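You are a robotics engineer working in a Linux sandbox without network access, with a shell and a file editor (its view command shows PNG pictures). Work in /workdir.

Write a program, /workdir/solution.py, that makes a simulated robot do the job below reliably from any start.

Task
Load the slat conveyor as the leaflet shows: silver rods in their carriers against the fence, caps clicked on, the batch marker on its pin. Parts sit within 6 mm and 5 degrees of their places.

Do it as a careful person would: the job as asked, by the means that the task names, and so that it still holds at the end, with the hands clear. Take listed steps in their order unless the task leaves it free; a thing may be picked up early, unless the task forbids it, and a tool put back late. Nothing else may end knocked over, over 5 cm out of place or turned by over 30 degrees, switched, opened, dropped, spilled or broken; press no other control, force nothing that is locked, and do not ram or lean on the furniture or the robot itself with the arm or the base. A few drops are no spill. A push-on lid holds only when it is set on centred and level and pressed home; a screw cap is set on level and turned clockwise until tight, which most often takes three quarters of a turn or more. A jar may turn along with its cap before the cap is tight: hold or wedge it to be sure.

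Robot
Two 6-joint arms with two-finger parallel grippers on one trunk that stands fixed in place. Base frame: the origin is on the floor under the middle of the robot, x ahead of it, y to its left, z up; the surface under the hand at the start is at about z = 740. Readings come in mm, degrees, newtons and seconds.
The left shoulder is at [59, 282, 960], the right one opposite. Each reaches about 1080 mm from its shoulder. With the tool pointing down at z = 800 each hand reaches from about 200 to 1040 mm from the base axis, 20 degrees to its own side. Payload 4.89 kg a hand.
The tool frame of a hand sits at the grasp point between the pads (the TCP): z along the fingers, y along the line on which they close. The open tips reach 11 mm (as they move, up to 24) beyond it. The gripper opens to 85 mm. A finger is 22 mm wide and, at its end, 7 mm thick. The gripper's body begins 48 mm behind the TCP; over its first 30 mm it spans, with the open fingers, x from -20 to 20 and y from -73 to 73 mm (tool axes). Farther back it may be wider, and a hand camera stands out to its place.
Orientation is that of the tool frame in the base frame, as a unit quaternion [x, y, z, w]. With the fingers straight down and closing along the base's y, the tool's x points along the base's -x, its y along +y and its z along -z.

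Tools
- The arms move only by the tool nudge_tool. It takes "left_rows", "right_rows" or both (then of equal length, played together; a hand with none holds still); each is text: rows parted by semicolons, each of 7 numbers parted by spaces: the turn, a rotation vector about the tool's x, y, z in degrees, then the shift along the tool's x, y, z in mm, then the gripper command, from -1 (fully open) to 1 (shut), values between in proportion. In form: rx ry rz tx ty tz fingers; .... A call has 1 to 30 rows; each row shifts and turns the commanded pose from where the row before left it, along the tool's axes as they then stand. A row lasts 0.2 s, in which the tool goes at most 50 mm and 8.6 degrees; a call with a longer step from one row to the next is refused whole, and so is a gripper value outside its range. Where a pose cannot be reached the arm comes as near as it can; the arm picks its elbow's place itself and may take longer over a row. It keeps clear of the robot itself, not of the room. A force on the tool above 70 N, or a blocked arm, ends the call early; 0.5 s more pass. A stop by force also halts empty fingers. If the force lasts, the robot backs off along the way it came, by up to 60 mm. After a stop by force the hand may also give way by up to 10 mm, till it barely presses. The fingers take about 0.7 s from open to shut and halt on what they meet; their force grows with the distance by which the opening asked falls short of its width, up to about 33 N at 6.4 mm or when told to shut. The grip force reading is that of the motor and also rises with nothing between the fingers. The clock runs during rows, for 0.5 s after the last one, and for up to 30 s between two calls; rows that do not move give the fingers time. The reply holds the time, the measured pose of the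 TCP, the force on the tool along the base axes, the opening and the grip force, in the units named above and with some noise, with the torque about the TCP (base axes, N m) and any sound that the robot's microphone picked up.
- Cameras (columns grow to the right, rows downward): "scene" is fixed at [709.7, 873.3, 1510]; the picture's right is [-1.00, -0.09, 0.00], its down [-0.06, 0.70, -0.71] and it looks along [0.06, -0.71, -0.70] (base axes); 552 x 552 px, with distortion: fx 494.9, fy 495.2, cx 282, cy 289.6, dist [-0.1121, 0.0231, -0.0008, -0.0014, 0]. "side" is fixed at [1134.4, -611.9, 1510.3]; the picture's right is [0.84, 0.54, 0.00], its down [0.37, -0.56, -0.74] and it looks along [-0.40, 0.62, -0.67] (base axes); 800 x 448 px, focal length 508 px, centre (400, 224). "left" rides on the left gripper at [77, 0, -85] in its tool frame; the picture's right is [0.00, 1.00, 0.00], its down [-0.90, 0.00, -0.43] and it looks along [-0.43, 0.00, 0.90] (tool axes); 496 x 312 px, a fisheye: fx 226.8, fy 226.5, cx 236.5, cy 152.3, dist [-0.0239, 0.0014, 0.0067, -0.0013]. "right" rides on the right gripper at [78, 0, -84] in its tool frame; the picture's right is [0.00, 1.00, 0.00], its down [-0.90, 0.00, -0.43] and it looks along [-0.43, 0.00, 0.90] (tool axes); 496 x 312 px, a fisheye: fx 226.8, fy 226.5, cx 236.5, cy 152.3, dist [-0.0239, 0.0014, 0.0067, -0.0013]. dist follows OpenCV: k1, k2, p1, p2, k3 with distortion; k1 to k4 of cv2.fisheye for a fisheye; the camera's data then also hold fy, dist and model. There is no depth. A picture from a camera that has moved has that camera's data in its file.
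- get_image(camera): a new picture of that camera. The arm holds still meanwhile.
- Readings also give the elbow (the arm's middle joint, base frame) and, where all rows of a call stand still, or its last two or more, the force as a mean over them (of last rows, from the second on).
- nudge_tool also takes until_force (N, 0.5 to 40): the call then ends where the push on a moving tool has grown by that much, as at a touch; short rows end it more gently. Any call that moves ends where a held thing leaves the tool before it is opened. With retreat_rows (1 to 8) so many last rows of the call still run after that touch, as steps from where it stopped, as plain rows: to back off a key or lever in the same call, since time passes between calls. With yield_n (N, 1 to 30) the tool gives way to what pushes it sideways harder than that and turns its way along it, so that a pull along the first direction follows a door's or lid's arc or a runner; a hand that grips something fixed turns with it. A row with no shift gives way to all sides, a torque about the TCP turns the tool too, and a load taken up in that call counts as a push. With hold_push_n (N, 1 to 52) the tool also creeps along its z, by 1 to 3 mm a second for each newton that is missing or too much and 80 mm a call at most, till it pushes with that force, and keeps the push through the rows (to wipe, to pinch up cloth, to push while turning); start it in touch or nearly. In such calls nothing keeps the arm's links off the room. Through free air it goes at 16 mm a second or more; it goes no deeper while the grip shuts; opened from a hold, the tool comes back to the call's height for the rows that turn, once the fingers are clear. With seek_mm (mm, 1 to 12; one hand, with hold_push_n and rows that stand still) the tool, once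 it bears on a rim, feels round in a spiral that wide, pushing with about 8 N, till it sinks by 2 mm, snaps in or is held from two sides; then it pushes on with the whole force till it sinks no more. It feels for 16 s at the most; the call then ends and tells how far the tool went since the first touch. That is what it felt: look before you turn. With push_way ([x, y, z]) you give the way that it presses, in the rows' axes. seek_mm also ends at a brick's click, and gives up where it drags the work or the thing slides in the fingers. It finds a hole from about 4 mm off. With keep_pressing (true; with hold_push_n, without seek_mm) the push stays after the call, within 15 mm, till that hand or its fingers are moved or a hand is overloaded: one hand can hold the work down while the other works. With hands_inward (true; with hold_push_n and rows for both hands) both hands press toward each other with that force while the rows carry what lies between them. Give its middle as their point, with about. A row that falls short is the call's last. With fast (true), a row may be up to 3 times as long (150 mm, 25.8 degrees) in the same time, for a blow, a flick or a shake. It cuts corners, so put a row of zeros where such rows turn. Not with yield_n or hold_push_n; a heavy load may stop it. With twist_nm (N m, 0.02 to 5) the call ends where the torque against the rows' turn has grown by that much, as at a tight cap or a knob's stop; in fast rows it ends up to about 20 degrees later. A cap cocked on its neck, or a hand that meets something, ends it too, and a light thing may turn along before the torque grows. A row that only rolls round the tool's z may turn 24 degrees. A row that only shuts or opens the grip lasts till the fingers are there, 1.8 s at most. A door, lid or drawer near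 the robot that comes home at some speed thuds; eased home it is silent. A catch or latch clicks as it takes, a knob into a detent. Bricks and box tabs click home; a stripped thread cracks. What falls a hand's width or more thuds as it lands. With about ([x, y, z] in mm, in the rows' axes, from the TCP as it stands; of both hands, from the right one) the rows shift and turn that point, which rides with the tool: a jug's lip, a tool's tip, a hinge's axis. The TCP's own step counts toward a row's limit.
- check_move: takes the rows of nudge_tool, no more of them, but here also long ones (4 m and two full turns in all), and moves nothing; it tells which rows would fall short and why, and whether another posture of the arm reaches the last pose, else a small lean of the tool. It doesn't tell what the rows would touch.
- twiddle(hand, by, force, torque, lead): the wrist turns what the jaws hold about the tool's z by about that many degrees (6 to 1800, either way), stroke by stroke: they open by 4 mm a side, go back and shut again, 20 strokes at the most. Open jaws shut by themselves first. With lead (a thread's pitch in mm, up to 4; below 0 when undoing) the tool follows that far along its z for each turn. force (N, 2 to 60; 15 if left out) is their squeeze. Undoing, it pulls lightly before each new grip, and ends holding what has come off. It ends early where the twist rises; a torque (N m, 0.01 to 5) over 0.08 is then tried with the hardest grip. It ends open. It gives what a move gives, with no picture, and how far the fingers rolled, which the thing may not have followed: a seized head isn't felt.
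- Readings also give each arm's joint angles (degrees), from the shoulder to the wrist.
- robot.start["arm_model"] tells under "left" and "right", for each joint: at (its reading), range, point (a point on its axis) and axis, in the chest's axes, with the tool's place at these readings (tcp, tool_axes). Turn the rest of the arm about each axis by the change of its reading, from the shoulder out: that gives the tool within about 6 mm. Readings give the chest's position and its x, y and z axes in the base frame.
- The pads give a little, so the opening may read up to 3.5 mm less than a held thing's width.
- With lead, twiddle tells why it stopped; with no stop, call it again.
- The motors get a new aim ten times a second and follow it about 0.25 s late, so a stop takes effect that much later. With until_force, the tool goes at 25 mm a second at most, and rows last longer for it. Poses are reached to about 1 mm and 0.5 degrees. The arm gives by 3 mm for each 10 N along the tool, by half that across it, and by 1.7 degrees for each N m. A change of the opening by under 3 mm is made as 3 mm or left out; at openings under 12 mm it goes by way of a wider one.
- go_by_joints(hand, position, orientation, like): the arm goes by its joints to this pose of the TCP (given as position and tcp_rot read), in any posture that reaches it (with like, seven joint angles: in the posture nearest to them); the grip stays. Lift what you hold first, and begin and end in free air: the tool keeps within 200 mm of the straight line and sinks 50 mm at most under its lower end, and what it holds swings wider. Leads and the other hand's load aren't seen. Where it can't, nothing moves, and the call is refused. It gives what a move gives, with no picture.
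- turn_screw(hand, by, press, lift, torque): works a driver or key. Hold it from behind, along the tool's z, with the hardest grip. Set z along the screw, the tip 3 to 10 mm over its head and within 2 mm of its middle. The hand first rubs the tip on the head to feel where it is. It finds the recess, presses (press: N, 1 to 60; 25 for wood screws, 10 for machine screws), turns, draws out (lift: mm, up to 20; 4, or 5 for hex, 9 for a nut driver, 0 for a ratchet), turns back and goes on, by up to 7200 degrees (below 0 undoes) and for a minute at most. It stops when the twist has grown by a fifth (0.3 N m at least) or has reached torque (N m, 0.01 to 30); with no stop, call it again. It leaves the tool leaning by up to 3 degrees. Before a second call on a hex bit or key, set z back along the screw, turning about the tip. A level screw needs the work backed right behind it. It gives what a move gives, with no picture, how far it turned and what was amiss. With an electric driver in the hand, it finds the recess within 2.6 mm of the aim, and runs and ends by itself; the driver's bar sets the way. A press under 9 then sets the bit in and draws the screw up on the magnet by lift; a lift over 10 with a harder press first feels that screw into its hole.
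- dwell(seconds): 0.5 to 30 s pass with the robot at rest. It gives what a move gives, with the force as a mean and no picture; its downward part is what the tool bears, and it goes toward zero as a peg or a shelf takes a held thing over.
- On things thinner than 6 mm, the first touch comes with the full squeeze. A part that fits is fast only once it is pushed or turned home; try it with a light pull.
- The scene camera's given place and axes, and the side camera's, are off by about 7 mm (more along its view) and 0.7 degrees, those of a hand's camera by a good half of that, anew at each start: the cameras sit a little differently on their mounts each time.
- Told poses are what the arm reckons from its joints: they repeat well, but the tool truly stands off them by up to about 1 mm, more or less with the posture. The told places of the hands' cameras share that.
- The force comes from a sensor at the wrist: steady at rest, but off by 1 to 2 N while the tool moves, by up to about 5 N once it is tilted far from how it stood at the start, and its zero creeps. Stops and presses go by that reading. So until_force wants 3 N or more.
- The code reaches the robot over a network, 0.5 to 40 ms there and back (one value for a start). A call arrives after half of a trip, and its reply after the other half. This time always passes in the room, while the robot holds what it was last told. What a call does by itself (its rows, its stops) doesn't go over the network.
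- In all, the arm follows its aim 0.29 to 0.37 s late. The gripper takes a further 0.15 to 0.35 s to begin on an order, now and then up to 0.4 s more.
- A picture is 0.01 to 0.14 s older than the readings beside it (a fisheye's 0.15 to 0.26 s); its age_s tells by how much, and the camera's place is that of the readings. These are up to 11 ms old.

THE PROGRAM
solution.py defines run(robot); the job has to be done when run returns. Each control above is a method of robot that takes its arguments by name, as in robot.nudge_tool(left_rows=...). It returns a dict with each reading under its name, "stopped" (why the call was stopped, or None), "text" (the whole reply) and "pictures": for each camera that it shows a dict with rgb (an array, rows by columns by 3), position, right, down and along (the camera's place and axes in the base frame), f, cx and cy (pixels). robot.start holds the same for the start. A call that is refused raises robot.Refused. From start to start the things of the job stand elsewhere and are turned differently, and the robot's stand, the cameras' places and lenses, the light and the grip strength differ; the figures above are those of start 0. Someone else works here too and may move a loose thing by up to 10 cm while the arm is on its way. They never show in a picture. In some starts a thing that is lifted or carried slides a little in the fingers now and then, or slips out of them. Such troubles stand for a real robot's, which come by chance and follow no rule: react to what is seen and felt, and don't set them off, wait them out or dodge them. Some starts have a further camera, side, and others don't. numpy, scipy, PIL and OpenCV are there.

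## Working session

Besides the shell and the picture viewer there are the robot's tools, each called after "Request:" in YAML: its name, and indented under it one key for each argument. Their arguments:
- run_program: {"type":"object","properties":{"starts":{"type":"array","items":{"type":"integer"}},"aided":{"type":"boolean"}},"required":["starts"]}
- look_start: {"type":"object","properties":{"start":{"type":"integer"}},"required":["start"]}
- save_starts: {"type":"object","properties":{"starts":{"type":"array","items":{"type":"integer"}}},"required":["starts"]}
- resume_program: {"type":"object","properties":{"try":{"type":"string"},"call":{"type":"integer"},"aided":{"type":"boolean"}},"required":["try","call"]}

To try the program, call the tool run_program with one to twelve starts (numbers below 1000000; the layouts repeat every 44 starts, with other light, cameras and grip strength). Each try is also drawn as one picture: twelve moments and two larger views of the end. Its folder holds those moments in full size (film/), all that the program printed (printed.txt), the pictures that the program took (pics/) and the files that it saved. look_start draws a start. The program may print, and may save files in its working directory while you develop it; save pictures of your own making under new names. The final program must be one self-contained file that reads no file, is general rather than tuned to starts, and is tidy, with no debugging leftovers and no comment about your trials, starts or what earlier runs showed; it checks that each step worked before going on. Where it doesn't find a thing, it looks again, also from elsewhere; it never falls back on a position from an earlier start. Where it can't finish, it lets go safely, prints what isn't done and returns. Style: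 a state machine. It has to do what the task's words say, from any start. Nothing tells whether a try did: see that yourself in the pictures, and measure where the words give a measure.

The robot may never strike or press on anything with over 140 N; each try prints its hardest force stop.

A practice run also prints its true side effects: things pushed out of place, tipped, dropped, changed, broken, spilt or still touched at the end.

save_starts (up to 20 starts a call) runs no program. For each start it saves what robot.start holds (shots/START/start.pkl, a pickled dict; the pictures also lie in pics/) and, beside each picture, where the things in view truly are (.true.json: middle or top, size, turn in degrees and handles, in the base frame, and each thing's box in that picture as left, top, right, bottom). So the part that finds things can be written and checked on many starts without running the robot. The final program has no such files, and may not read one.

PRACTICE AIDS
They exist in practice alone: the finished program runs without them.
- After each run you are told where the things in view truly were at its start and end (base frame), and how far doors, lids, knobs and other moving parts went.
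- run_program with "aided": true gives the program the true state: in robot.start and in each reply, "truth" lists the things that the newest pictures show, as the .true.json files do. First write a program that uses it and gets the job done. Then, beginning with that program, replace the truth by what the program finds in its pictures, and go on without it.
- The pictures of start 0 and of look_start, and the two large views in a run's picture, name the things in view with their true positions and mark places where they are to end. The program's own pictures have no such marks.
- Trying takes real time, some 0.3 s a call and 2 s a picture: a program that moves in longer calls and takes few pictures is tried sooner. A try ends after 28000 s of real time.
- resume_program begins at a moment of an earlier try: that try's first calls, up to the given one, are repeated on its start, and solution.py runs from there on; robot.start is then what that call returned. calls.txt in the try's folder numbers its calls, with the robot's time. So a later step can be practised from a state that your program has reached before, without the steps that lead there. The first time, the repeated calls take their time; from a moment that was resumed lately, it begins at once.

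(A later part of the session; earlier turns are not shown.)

View /workdir/runs/034_start487/film.png

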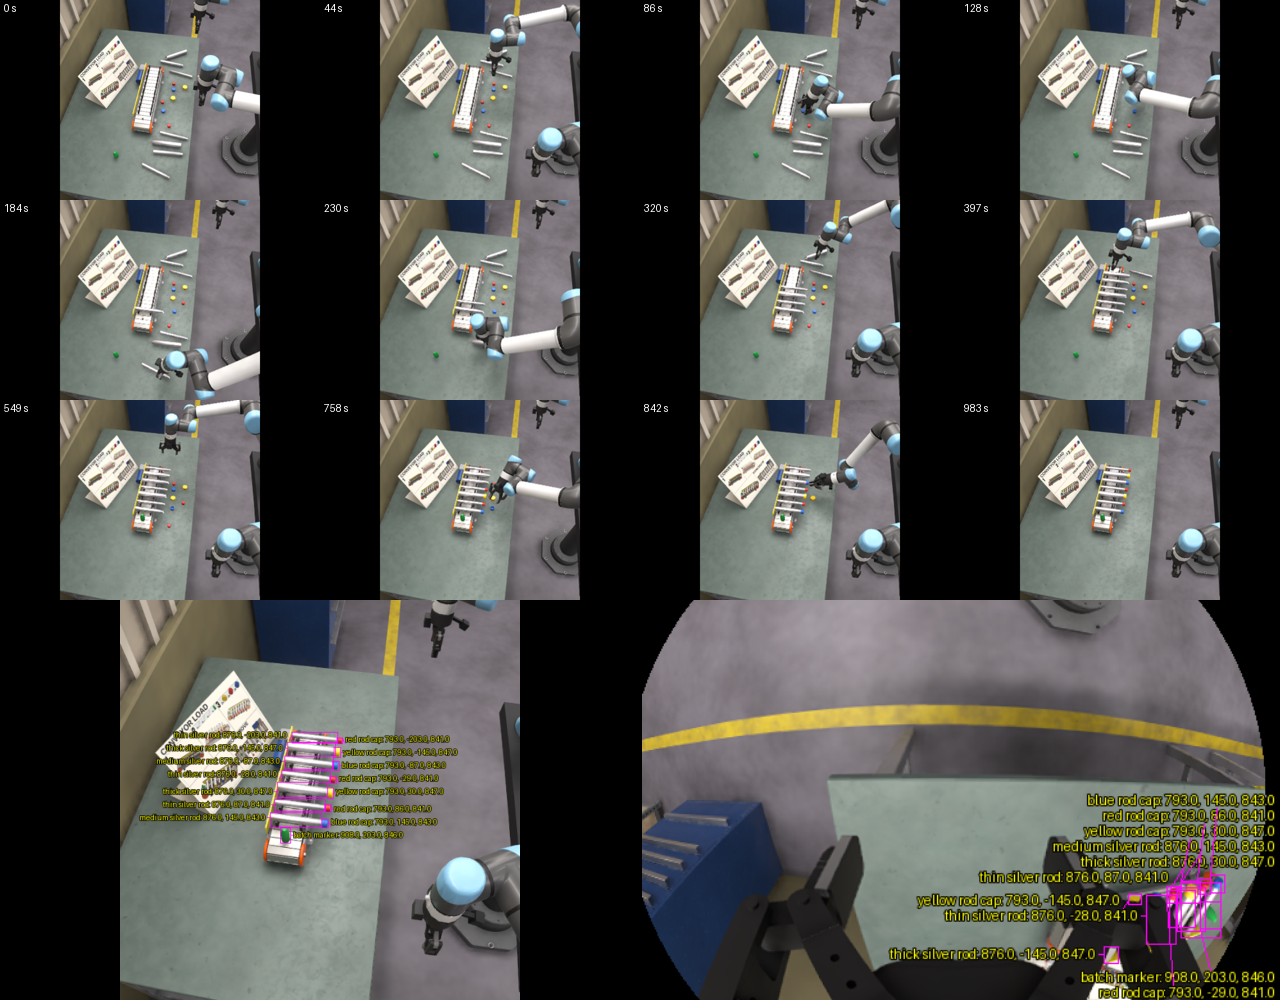

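View /workdir/runs/034_start482/film.png

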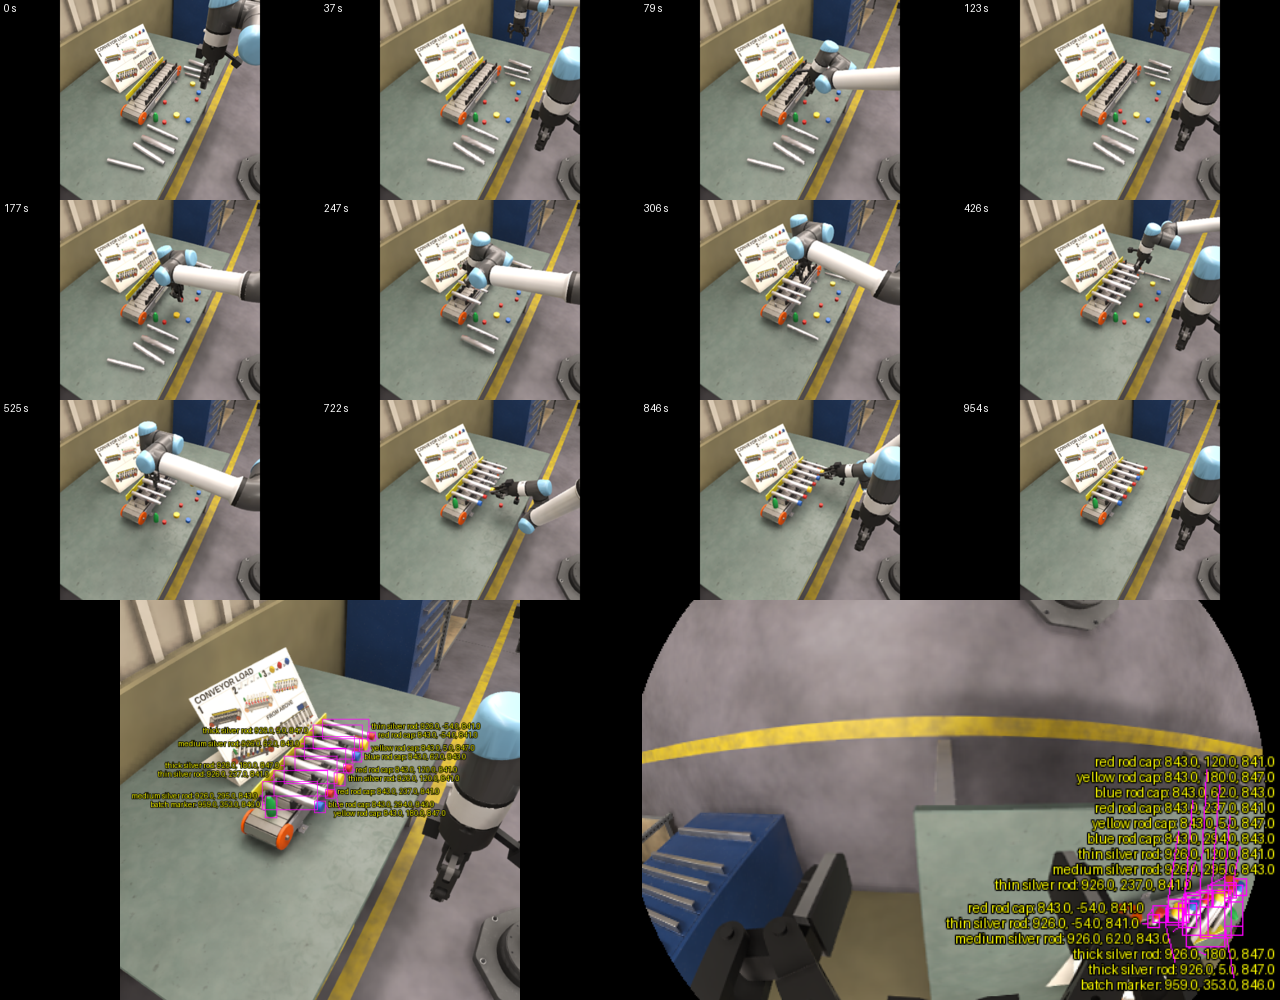

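Request:
run_program:
  starts: [488,489,490,491,492,493,494,495]

```text
start 488: the program ran to its end; ended at 862 s after 468 calls; force stops 0; side effects: none; picture: runs/035_start488/film.png
truly, at the start (base frame, mm): medium silver rod middle [753.0, -187.0, 752.0], turned -84.0 degrees; thin silver rod middle [738.0, 593.0, 750.0], turned -108.0 degrees; thick silver rod middle [703.0, 449.0, 756.0], turned 93.0 degrees; thin silver rod middle [774.0, -133.0, 750.0], turned 87.0 degrees; medium silver rod middle [720.0, 505.0, 752.0], turned -87.0 degrees; thick silver rod middle [827.0, -292.0, 756.0], turned 55.0 degrees; thin silver rod middle [725.0, 400.0, 750.0], turned -90.0 degrees; batch marker middle [915.0, 547.0, 771.0], turned -8.0 degrees; blue rod cap middle [765.0, 248.0, 749.0], turned 92.0 degrees; red rod cap middle [749.0, 120.0, 749.0], turned -7.0 degrees; yellow rod cap middle [750.0, -63.0, 749.0], turned 123.0 degrees; red rod cap middle [718.0, 250.0, 749.0], turned -124.0 degrees; blue rod cap middle [793.0, 166.0, 749.0], turned -177.0 degrees; yellow rod cap middle [637.0, 212.0, 749.0], turned 140.0 degrees; red rod cap middle [665.0, 137.0, 749.0], turned 165.0 degrees
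truly, at the end (base frame, mm): medium silver rod middle [876.0, 63.0, 843.0], turned -89.0 degrees; thin silver rod middle [876.0, 236.0, 841.0], turned -90.0 degrees; thick silver rod middle [876.0, 179.0, 847.0], turned -90.0 degrees; thin silver rod middle [876.0, -53.0, 841.0], turned -90.0 degrees; medium silver rod middle [876.0, 294.0, 843.0], turned -90.0 degrees; thick silver rod middle [876.0, 5.0, 847.0], turned -90.0 degrees; thin silver rod middle [876.0, 120.0, 841.0], turned -90.0 degrees; batch marker middle [908.0, 353.0, 846.0], turned -8.0 degrees; blue rod cap middle [793.0, 294.0, 843.0], turned -90.0 degrees; red rod cap middle [793.0, -53.0, 841.0], turned 90.0 degrees; yellow rod cap middle [793.0, 5.0, 847.0], turned -90.0 degrees; red rod cap middle [793.0, 120.0, 841.0], turned -90.0 degrees; blue rod cap middle [793.0, 62.0, 843.0], turned 91.0 degrees; yellow rod cap middle [793.0, 179.0, 847.0], turned 90.0 degrees; red rod cap middle [793.0, 236.0, 841.0], turned 90.0 degrees
grasp: the blue cap is no longer where it was

start 489: the program ran to its end; ended at 770 s after 435 calls; force stops 0; side effects: none; picture: runs/035_start489/film.png
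truly, at the start (base frame, mm): medium silver rod middle [785.0, -242.0, 752.0], turned -74.0 degrees; thin silver rod middle [801.0, 602.0, 750.0], turned -79.0 degrees; thick silver rod middle [709.0, 394.0, 756.0], turned 88.0 degrees; thin silver rod middle [763.0, -170.0, 750.0], turned 93.0 degrees; medium silver rod middle [806.0, 479.0, 752.0], turned -95.0 degrees; thick silver rod middle [746.0, -342.0, 756.0], turned 74.0 degrees; thin silver rod middle [725.0, 338.0, 750.0], turned -85.0 degrees; batch marker middle [937.0, 434.0, 771.0], turned -43.0 degrees; blue rod cap middle [687.0, 193.0, 749.0], turned -154.0 degrees; red rod cap middle [736.0, -24.0, 749.0], turned 70.0 degrees; yellow rod cap middle [699.0, -117.0, 749.0], turned 166.0 degrees; red rod cap middle [736.0, 268.0, 749.0], turned 153.0 degrees; blue rod cap middle [691.0, 47.0, 749.0], turned 25.0 degrees; yellow rod cap middle [786.0, 202.0, 749.0], turned 33.0 degrees; red rod cap middle [705.0, 124.0, 749.0], turned -33.0 degrees
truly, at the end (base frame, mm): medium silver rod middle [876.0, 13.0, 843.0], turned -90.0 degrees; thin silver rod middle [876.0, 187.0, 841.0], turned -90.0 degrees; thick silver rod middle [876.0, 129.0, 847.0], turned -90.0 degrees; thin silver rod middle [876.0, -103.0, 841.0], turned -90.0 degrees; medium silver rod middle [876.0, 245.0, 843.0], turned -90.0 degrees; thick silver rod middle [876.0, -45.0, 847.0], turned -90.0 degrees; thin silver rod middle [876.0, 71.0, 841.0], turned -90.0 degrees; batch marker middle [907.0, 303.0, 846.0], turned -43.0 degrees; blue rod cap middle [793.0, 245.0, 843.0], turned -90.0 degrees; red rod cap middle [793.0, -103.0, 841.0], turned -90.0 degrees; yellow rod cap middle [793.0, -45.0, 847.0], turned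 -90.0 degrees; red rod cap middle [793.0, 187.0, 841.0], turned 90.0 degrees; blue rod cap middle [793.0, 13.0, 843.0], turned -90.0 degrees; yellow rod cap middle [793.0, 129.0, 847.0], turned 90.0 degrees; red rod cap middle [793.0, 71.0, 841.0], turned 90.0 degrees

start 490: the program ran to its end; ended at 750 s after 423 calls; force stops 0; side effects: none; picture: runs/035_start490/film.png
truly, at the start (base frame, mm): medium silver rod middle [812.0, -337.0, 752.0], turned -97.0 degrees; thin silver rod middle [739.0, 476.0, 750.0], turned -121.0 degrees; thick silver rod middle [754.0, 320.0, 756.0], turned 94.0 degrees; thin silver rod middle [705.0, -256.0, 750.0], turned 94.0 degrees; medium silver rod middle [724.0, 384.0, 752.0], turned -87.0 degrees; thick silver rod middle [804.0, -410.0, 756.0], turned 85.0 degrees; thin silver rod middle [757.0, 227.0, 750.0], turned -111.0 degrees; batch marker middle [1038.0, 316.0, 771.0], turned -18.0 degrees; blue rod cap middle [735.0, 148.0, 749.0], turned -169.0 degrees; red rod cap middle [653.0, -193.0, 749.0], turned -154.0 degrees; yellow rod cap middle [744.0, -182.0, 749.0], turned 160.0 degrees; red rod cap middle [623.0, 179.0, 749.0], turned 110.0 degrees; blue rod cap middle [691.0, -61.0, 749.0], turned -51.0 degrees; yellow rod cap middle [765.0, 17.0, 749.0], turned -164.0 degrees; red rod cap middle [710.0, 95.0, 749.0], turned -123.0 degrees
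truly, at the end (base frame, mm): medium silver rod middle [876.0, -87.0, 843.0], turned -90.0 degrees; thin silver rod middle [876.0, 87.0, 841.0], turned -90.0 degrees; thick silver rod middle [876.0, 29.0, 847.0], turned -90.0 degrees; thin silver rod middle [876.0, -203.0, 841.0], turned -90.0 degrees; medium silver rod middle [876.0, 145.0, 843.0], turned -90.0 degrees; thick silver rod middle [876.0, -145.0, 847.0], turned -90.0 degrees; thin silver rod middle [876.0, -30.0, 841.0], turned -90.0 degrees; batch marker middle [908.0, 203.0, 846.0], turned -15.0 degrees; blue rod cap middle [793.0, 144.0, 843.0], turned 90.0 degrees; red rod cap middle [793.0, -203.0, 841.0], turned -90.0 degrees; yellow rod cap middle [793.0, -145.0, 847.0], turned -90.0 degrees; red rod cap middle [793.0, 86.0, 841.0], turned 90.0 degrees; blue rod cap middle [793.0, -87.0, 843.0], turned 90.0 degrees; yellow rod cap middle [793.0, 29.0, 847.0], turned 90.0 degrees; red rod cap middle [793.0, -30.0, 841.0], turned -90.0 degrees

start 491: the program ran to its end; ended at 799 s after 457 calls; force stops 0; side effects: none; picture: runs/035_start491/film.png
truly, at the start (base frame, mm): medium silver rod middle [880.0, -279.0, 752.0], turned -90.0 degrees; thin silver rod middle [905.0, 554.0, 750.0], turned -122.0 degrees; thick silver rod middle [831.0, 348.0, 756.0], turned 94.0 degrees; thin silver rod middle [823.0, -192.0, 750.0], turned 62.0 degrees; medium silver rod middle [847.0, 413.0, 752.0], turned -89.0 degrees; thick silver rod middle [805.0, -360.0, 756.0], turned 89.0 degrees; thin silver rod middle [775.0, 300.0, 750.0], turned -90.0 degrees; batch marker middle [1023.0, 424.0, 771.0], turned 0.0 degrees; blue rod cap middle [734.0, 130.0, 749.0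], turned -104.0 degrees; red rod cap middle [717.0, -12.0, 749.0], turned 154.0 degrees; yellow rod cap middle [723.0, -282.0, 749.0], turned -118.0 degrees; red rod cap middle [697.0, 191.0, 749.0], turned 141.0 degrees; blue rod cap middle [721.0, -95.0, 749.0], turned 76.0 degrees; yellow rod cap middle [806.0, 30.0, 749.0], turned -124.0 degrees; red rod cap middle [676.0, 117.0, 749.0], turned 59.0 degrees
truly, at the end (base frame, mm): medium silver rod middle [926.0, -37.0, 843.0], turned -90.0 degrees; thin silver rod middle [926.0, 136.0, 841.0], turned -90.0 degrees; thick silver rod middle [926.0, 79.0, 847.0], turned -90.0 degrees; thin silver rod middle [926.0, -153.0, 841.0], turned -90.0 degrees; medium silver rod middle [926.0, 195.0, 843.0], turned -90.0 degrees; thick silver rod middle [926.0, -95.0, 847.0], turned -90.0 degrees; thin silver rod middle [926.0, 21.0, 841.0], turned -90.0 degrees; batch marker middle [958.0, 253.0, 846.0], turned 0.0 degrees; blue rod cap middle [843.0, 195.0, 843.0], turned -90.0 degrees; red rod cap middle [843.0, -153.0, 841.0], turned 90.0 degrees; yellow rod cap middle [843.0, -95.0, 847.0], turned -90.0 degrees; red rod cap middle [843.0, 21.0, 841.0], turned -90.0 degrees; blue rod cap middle [843.0, -36.0, 843.0], turned 90.0 degrees; yellow rod cap middle [843.0, 79.0, 847.0], turned 90.0 degrees; red rod cap middle [843.0, 136.0, 841.0], turned 90.0 degrees
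grasp: the red cap is no longer where it was

start 492: the program ran to its end; ended at 850 s after 469 calls; force stops 0; side effects: none; picture: runs/035_start492/film.png
truly, at the start (base frame, mm): medium silver rod middle [770.0, -368.0, 752.0], turned -83.0 degrees; thin silver rod middle [793.0, 466.0, 750.0], turned -114.0 degrees; thick silver rod middle [779.0, 300.0, 756.0], turned 84.0 degrees; thin silver rod middle [804.0, -305.0, 750.0], turned 82.0 degrees; medium silver rod middle [797.0, 375.0, 752.0], turned -83.0 degrees; thick silver rod middle [753.0, -443.0, 756.0], turned 89.0 degrees; thin silver rod middle [772.0, 243.0, 750.0], turned -88.0 degrees; batch marker middle [989.0, 342.0, 771.0], turned -75.0 degrees; blue rod cap middle [855.0, -16.0, 749.0], turned 38.0 degrees; red rod cap middle [733.0, -51.0, 749.0], turned 15.0 degrees; yellow rod cap middle [782.0, -141.0, 749.0], turned 25.0 degrees; red rod cap middle [758.0, 89.0, 749.0], turned 122.0 degrees; blue rod cap middle [791.0, -78.0, 749.0], turned -93.0 degrees; yellow rod cap middle [834.0, 151.0, 749.0], turned 29.0 degrees; red rod cap middle [776.0, -13.0, 749.0], turned 96.0 degrees
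truly, at the end (base frame, mm): medium silver rod middle [926.0, -87.0, 843.0], turned -90.0 degrees; thin silver rod middle [926.0, 86.0, 841.0], turned -90.0 degrees; thick silver rod middle [926.0, 28.0, 847.0], turned -90.0 degrees; thin silver rod middle [926.0, -204.0, 841.0], turned -90.0 degrees; medium silver rod middle [926.0, 145.0, 843.0], turned -90.0 degrees; thick silver rod middle [926.0, -145.0, 847.0], turned -90.0 degrees; thin silver rod middle [926.0, -29.0, 841.0], turned -90.0 degrees; batch marker middle [958.0, 203.0, 846.0], turned -74.0 degrees; blue rod cap middle [843.0, -87.0, 843.0], turned -90.0 degrees; red rod cap middle [843.0, -28.0, 841.0], turned 90.0 degrees; yellow rod cap middle [843.0, -145.0, 847.0], turned 90.0 degrees; red rod cap middle [843.0, 86.0, 841.0], turned -90.0 degrees; blue rod cap middle [843.0, 146.0, 843.0], turned 90.0 degrees; yellow rod cap middle [843.0, 28.0, 847.0], turned 90.0 degrees; red rod cap middle [843.0, -204.0, 841.0], turned -90.0 degrees

start 493: the program ran to its end; ended at 865 s after 455 calls; force stops 0; side effects: none; picture: runs/035_start493/film.png
truly, at the start (base frame, mm): medium silver rod middle [867.0, -346.0, 752.0], turned -91.0 degrees; thin silver rod middle [924.0, 471.0, 750.0], turned -62.0 degrees; thick silver rod middle [851.0, 293.0, 756.0], turned 89.0 degrees; thin silver rod middle [841.0, -260.0, 750.0], turned 75.0 degrees; medium silver rod middle [804.0, 376.0, 752.0], turned -95.0 degrees; thick silver rod middle [921.0, -435.0, 756.0], turned 120.0 degrees; thin silver rod middle [831.0, 236.0, 750.0], turned -90.0 degrees; batch marker middle [967.0, 376.0, 771.0], turned -50.0 degrees; blue rod cap middle [844.0, 66.0, 749.0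], turned -7.0 degrees; red rod cap middle [759.0, -122.0, 749.0], turned -69.0 degrees; yellow rod cap middle [831.0, -127.0, 749.0], turned 15.0 degrees; red rod cap middle [822.0, 144.0, 749.0], turned 62.0 degrees; blue rod cap middle [806.0, -47.0, 749.0], turned 112.0 degrees; yellow rod cap middle [783.0, 23.0, 749.0], turned 38.0 degrees; red rod cap middle [757.0, 146.0, 749.0], turned -104.0 degrees
truly, at the end (base frame, mm): medium silver rod middle [976.0, -87.0, 843.0], turned -90.0 degrees; thin silver rod middle [976.0, 87.0, 841.0], turned -90.0 degrees; thick silver rod middle [976.0, -145.0, 847.0], turned -90.0 degrees; thin silver rod middle [976.0, -203.0, 841.0], turned -90.0 degrees; medium silver rod middle [976.0, 144.0, 843.0], turned -90.0 degrees; thick silver rod middle [976.0, 29.0, 847.0], turned -90.0 degrees; thin silver rod middle [976.0, -29.0, 841.0], turned -90.0 degrees; batch marker middle [1008.0, 203.0, 846.0], turned -50.0 degrees; blue rod cap middle [893.0, 144.0, 843.0], turned 90.0 degrees; red rod cap middle [893.0, -203.0, 841.0], turned -90.0 degrees; yellow rod cap middle [893.0, -145.0, 847.0], turned 90.0 degrees; red rod cap middle [893.0, -30.0, 841.0], turned -89.0 degrees; blue rod cap middle [893.0, -87.0, 843.0], turned 90.0 degrees; yellow rod cap middle [893.0, 28.0, 847.0], turned -90.0 degrees; red rod cap middle [893.0, 86.0, 841.0], turned -90.0 degrees

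start 494: the program ran to its end; ended at 854 s after 459 calls; force stops 0; side effects: none; picture: runs/035_start494/film.png
truly, at the start (base frame, mm): medium silver rod middle [714.0, -397.0, 752.0], turned -85.0 degrees; thin silver rod middle [782.0, 408.0, 750.0], turned -84.0 degrees; thick silver rod middle [691.0, 256.0, 756.0], turned 82.0 degrees; thin silver rod middle [699.0, -259.0, 750.0], turned 127.0 degrees; medium silver rod middle [759.0, 341.0, 752.0], turned -91.0 degrees; thick silver rod middle [710.0, -520.0, 756.0], turned 106.0 degrees; thin silver rod middle [648.0, 175.0, 750.0], turned -89.0 degrees; batch marker middle [975.0, 293.0, 771.0], turned 19.0 degrees; blue rod cap middle [717.0, -6.0, 749.0], turned 7.0 degrees; red rod cap middle [723.0, -110.0, 749.0], turned 129.0 degrees; yellow rod cap middle [573.0, -229.0, 749.0], turned -94.0 degrees; red rod cap middle [652.0, 105.0, 749.0], turned 8.0 degrees; blue rod cap middle [675.0, -150.0, 749.0], turned 17.0 degrees; yellow rod cap middle [728.0, 82.0, 749.0], turned 168.0 degrees; red rod cap middle [632.0, 34.0, 749.0], turned 15.0 degrees
truly, at the end (base frame, mm): medium silver rod middle [826.0, -137.0, 843.0], turned -90.0 degrees; thin silver rod middle [826.0, 36.0, 841.0], turned -90.0 degrees; thick silver rod middle [826.0, -22.0, 847.0], turned -90.0 degrees; thin silver rod middle [826.0, -253.0, 841.0], turned -90.0 degrees; medium silver rod middle [826.0, 95.0, 843.0], turned -90.0 degrees; thick silver rod middle [826.0, -194.0, 847.0], turned -90.0 degrees; thin silver rod middle [826.0, -80.0, 841.0], turned -90.0 degrees; batch marker middle [858.0, 153.0, 846.0], turned 17.0 degrees; blue rod cap middle [743.0, 94.0, 843.0],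 turned -90.0 degrees; red rod cap middle [743.0, -253.0, 841.0], turned -90.0 degrees; yellow rod cap middle [743.0, -194.0, 847.0], turned -90.0 degrees; red rod cap middle [743.0, -80.0, 841.0], turned 90.0 degrees; blue rod cap middle [743.0, -137.0, 843.0], turned 90.0 degrees; yellow rod cap middle [743.0, -22.0, 847.0], turned -90.0 degrees; red rod cap middle [743.0, 37.0, 841.0], turned 90.0 degrees

start 495: the program ran to its end; ended at 860 s after 479 calls; force stops 0; side effects: none; picture: runs/035_start495/film.png
truly, at the start (base frame, mm): medium silver rod middle [780.0, -235.0, 752.0], turned -84.0 degrees; thin silver rod middle [784.0, 556.0, 750.0], turned -92.0 degrees; thick silver rod middle [704.0, 410.0, 756.0], turned 95.0 degrees; thin silver rod middle [782.0, -149.0, 750.0], turned 68.0 degrees; medium silver rod middle [753.0, 480.0, 752.0], turned -83.0 degrees; thick silver rod middle [823.0, -355.0, 756.0], turned 92.0 degrees; thin silver rod middle [756.0, 317.0, 750.0], turned -90.0 degrees; batch marker middle [963.0, 423.0, 771.0], turned -30.0 degrees; blue rod cap middle [805.0, 138.0, 749.0], turned 119.0 degrees; red rod cap middle [718.0, -26.0, 749.0], turned 87.0 degrees; yellow rod cap middle [635.0, -89.0, 749.0], turned 14.0 degrees; red rod cap middle [716.0, 239.0, 749.0], turned 149.0 degrees; blue rod cap middle [772.0, 28.0, 749.0], turned -1.0 degrees; yellow rod cap middle [661.0, 124.0, 749.0], turned -55.0 degrees; red rod cap middle [782.0, -25.0, 749.0], turned 71.0 degrees
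truly, at the end (base frame, mm): medium silver rod middle [876.0, 13.0, 843.0], turned -90.0 degrees; thin silver rod middle [876.0, 186.0, 841.0], turned -90.0 degrees; thick silver rod middle [876.0, 129.0, 847.0], turned -90.0 degrees; thin silver rod middle [876.0, -102.0, 841.0], turned -90.0 degrees; medium silver rod middle [876.0, 245.0, 843.0], turned -90.0 degrees; thick silver rod middle [876.0, -45.0, 847.0], turned -90.0 degrees; thin silver rod middle [876.0, 71.0, 841.0], turned -90.0 degrees; batch marker middle [908.0, 302.0, 846.0], turned -15.0 degrees; blue rod cap middle [793.0, 245.0, 843.0], turned -90.0 degrees; red rod cap middle [793.0, -103.0, 841.0], turned -90.0 degrees; yellow rod cap middle [793.0, -45.0, 847.0], turned 90.0 degrees; red rod cap middle [793.0, 186.0, 841.0], turned -90.0 degrees; blue rod cap middle [793.0, 13.0, 843.0], turned 90.0 degrees; yellow rod cap middle [793.0, 129.0, 847.0], turned -90.0 degrees; red rod cap middle [793.0, 71.0, 841.0], turned -90.0 degrees
grasp: the red cap is no longer where it was
```

```bash
cd /workdir; md5sum solution.py w/final_v3.py; for s in $(seq 452 495); do d=$(ls -d runs/*_start$s | tail -1); if [ -s $d/printed.txt ]; then sed "s|^|$s: |" $d/printed.txt | grep -v -E "truly|^$s: *$" | cut -c1-170; fi; done; ls runs/035_start495; python -m py_compile solution.py && echo compiled; grep -n -E "^(import|from) " solution.py; sed -n 1,40p solution.py
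```

```text
1e8565bad8fba774fe5f00c10c7b4f8d  solution.py
1e8565bad8fba774fe5f00c10c7b4f8d  w/final_v3.py
453: carry: a move ended early (stopped in row 22 (right hand): the held thing left the tool; the commanded pose is now the measured one)
453: grasp: the red cap is no longer where it was
456: grasp: the blue cap is no longer where it was
456: grasp: a move ended early (stopped in row 9 (right hand): the held thing left the tool; the commanded pose is now the measured one)
461: grasp: the blue cap is no longer where it was
464: grasp: the yellow cap is no longer where it was
468: grasp: the red cap is no longer where it was
469: grasp: the red cap is no longer where it was
470: grasp: the yellow cap is no longer where it was
472: grasp: the 20 mm rod is no longer where it was
472: grasp: the 20 mm rod is no longer where it was
472: grasp: the yellow cap is no longer where it was
479: grasp: the red cap is no longer where it was
482: grasp: the red cap is no longer where it was
482: grasp: a move ended early (stopped in row 8 (left hand): the held thing left the tool; the commanded pose is now the measured one)
487: carry: a move ended early (stopped in row 12 (left hand): the held thing left the tool; the commanded pose is now the measured one)
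488: grasp: the blue cap is no longer where it was
491: grasp: the red cap is no longer where it was
495: grasp: the red cap is no longer where it was
calls.txt
film
film.png
pics
printed.txt
solution.py
compiled
8:import copy
9:import functools
10:import itertools
11:from dataclasses import dataclass, field, replace
12:from enum import Enum, auto
14:import cv2
15:import numpy as np
16:from scipy.ndimage import gaussian_filter1d
17:from scipy.optimize import least_squares
18:from scipy.spatial.transform import Rotation
"""Loads the slat conveyor: rods against the fence, marker on its pin, caps clicked on.

Lengths are in mm and angles in degrees. All planning is done in the conveyor's
frame: its origin is on the table midway between the wheels, X points at the
fence, Y at the pin and Z up. A tool pose is [X, Y, Z, yaw, pitch]. With yaw and
pitch 0 the fingers point down and close along Y; pitch swings them toward +X.
"""
import copy
import functools
import itertools
from dataclasses import dataclass, field, replace
from enum import Enum, auto

import cv2
import numpy as np
from scipy.ndimage import gaussian_filter1d
from scipy.optimize import least_squares
from scipy.spatial.transform import Rotation

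X, Y, Z = np.eye(3)

# The conveyor, and the load that the leaflet shows from the pin's end on.
TABLE_HEIGHT = 740.0
TABLE_AREA = np.array([[-315.0, -660.0], [420.0, 660.0]])
BELT_TOP, SLAT_PITCH = 75.2, 29.0
CARRIER_PLATES, CARRIER_HALF_WIDTH, NOTCH_BOTTOM = ((-45.8, -38.4), (32.5, 39.8)), 23.9, 91.3
WHEEL_FACES, WHEEL_Y, WHEEL_Z, WHEEL_RADIUS = (52.9, 61.3), 232.3, 40.7, 36.4
FENCE = np.array([[58.3, -225.0, 88.7], [63.4, 199.6, 125.0]])
LABEL = np.array([[-61.6, -100.2, 31.3], [-61.6, 100.2, 57.6]])
PIN, PIN_LENGTH = np.array([0.0, 203.0, BELT_TOP]), 28.0
SLOT_SIZES = (25, 20, 32, 20, 25, 32, 20)
SLOT_Y = (5 - 2 * np.arange(7)) * SLAT_PITCH
CAP_COLOURS = {20: "red", 25: "blue", 32: "yellow"}
ROD_LENGTH, NECK_LENGTH, NECK_STEP = 180.0, 17.0, 1.8
CAP_LENGTH, CAP_ENGAGED = 18.0, 15.5
MARKER_LENGTH, MARKER_SIZE = 62.0, 28
LEAFLET_WIDTH, LEAFLET_LENGTH, LEAFLET_LEAN = 420.0, 300.0, 30.0

FULL_OPENING = 85.0
```

View /workdir/runs/035_start495/film.png

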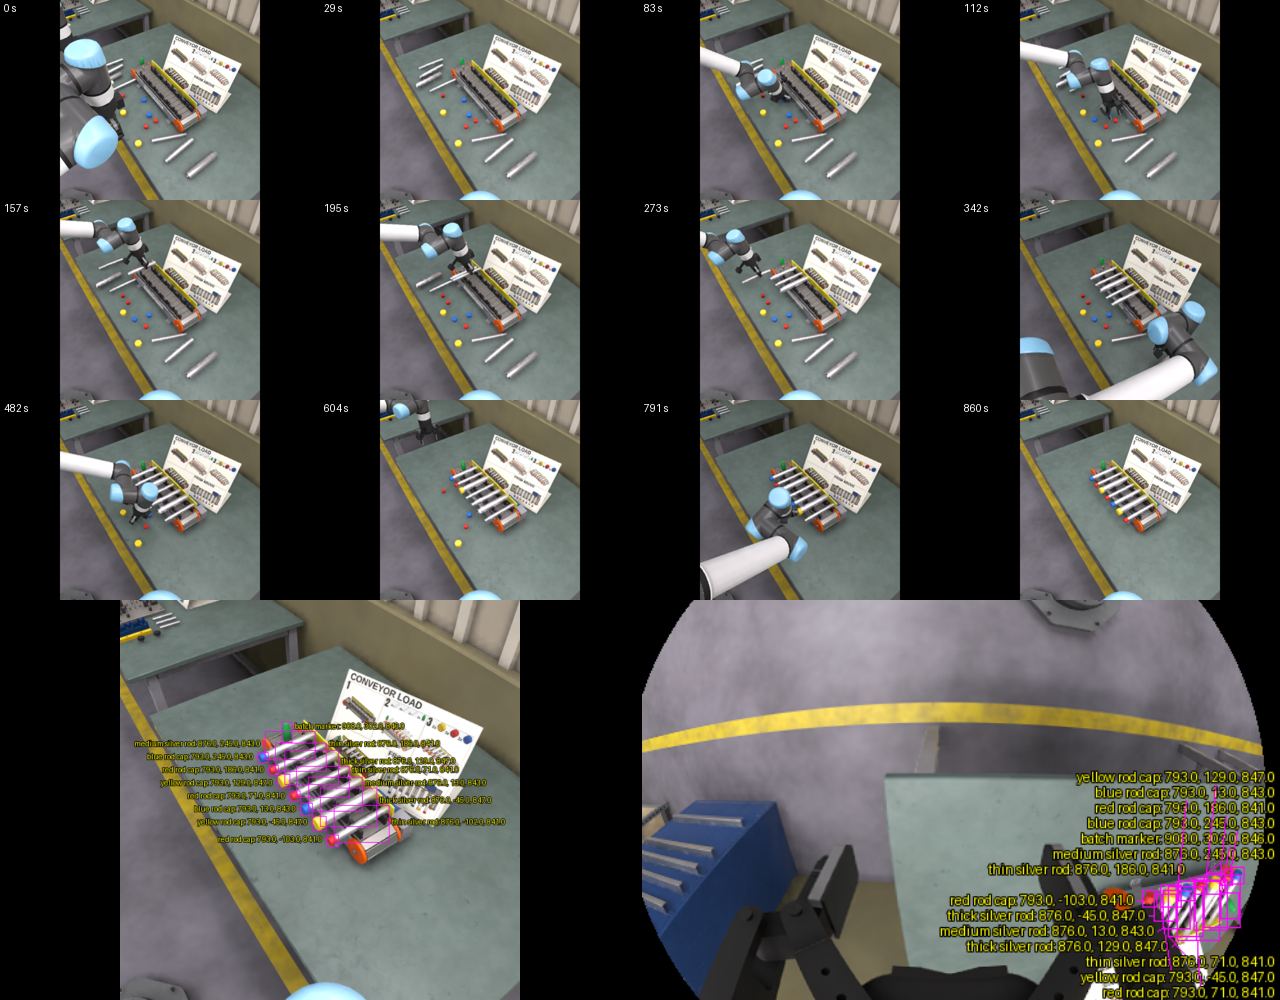

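```bash
cd /workdir; for s in $(seq 452 495); do for d in runs/*_start$s; do m=$(md5sum < $d/solution.py | cut -c1-8); n=$(grep -c . $d/printed.txt); [ "$m" != 1e8565ba -o $s = 454 ] && { echo "$d $m lines=$n"; [ "$m" = 1e8565ba ] && cut -c1-200 $d/printed.txt; }; done; done; echo; echo "runs with the final file:"; for d in runs/*_start4[5-9]?; do [ "$(md5sum < $d/solution.py | cut -c1-8)" = 1e8565ba ] && echo $d; done | tee /tmp/final_runs | wc -l; for d in $(cat /tmp/final_runs); do cut -c1-60 $d/printed.txt; done | sed -E 's/(red|blue|yellow) cap/cap/; s/\(stopped.*//' | sort | uniq -c
```

```text
runs/031_start454 1e8565ba lines=1
set marker: the marker does not go onto its pin
runs/032_start454 6cc8c368 lines=0

runs with the final file:
44
      2 carry: a move ended early 
      2 grasp: a move ended early 
      2 grasp: the 20 mm rod is no longer where it was
     13 grasp: the cap is no longer where it was
      1 set marker: the marker does not go onto its pin
```

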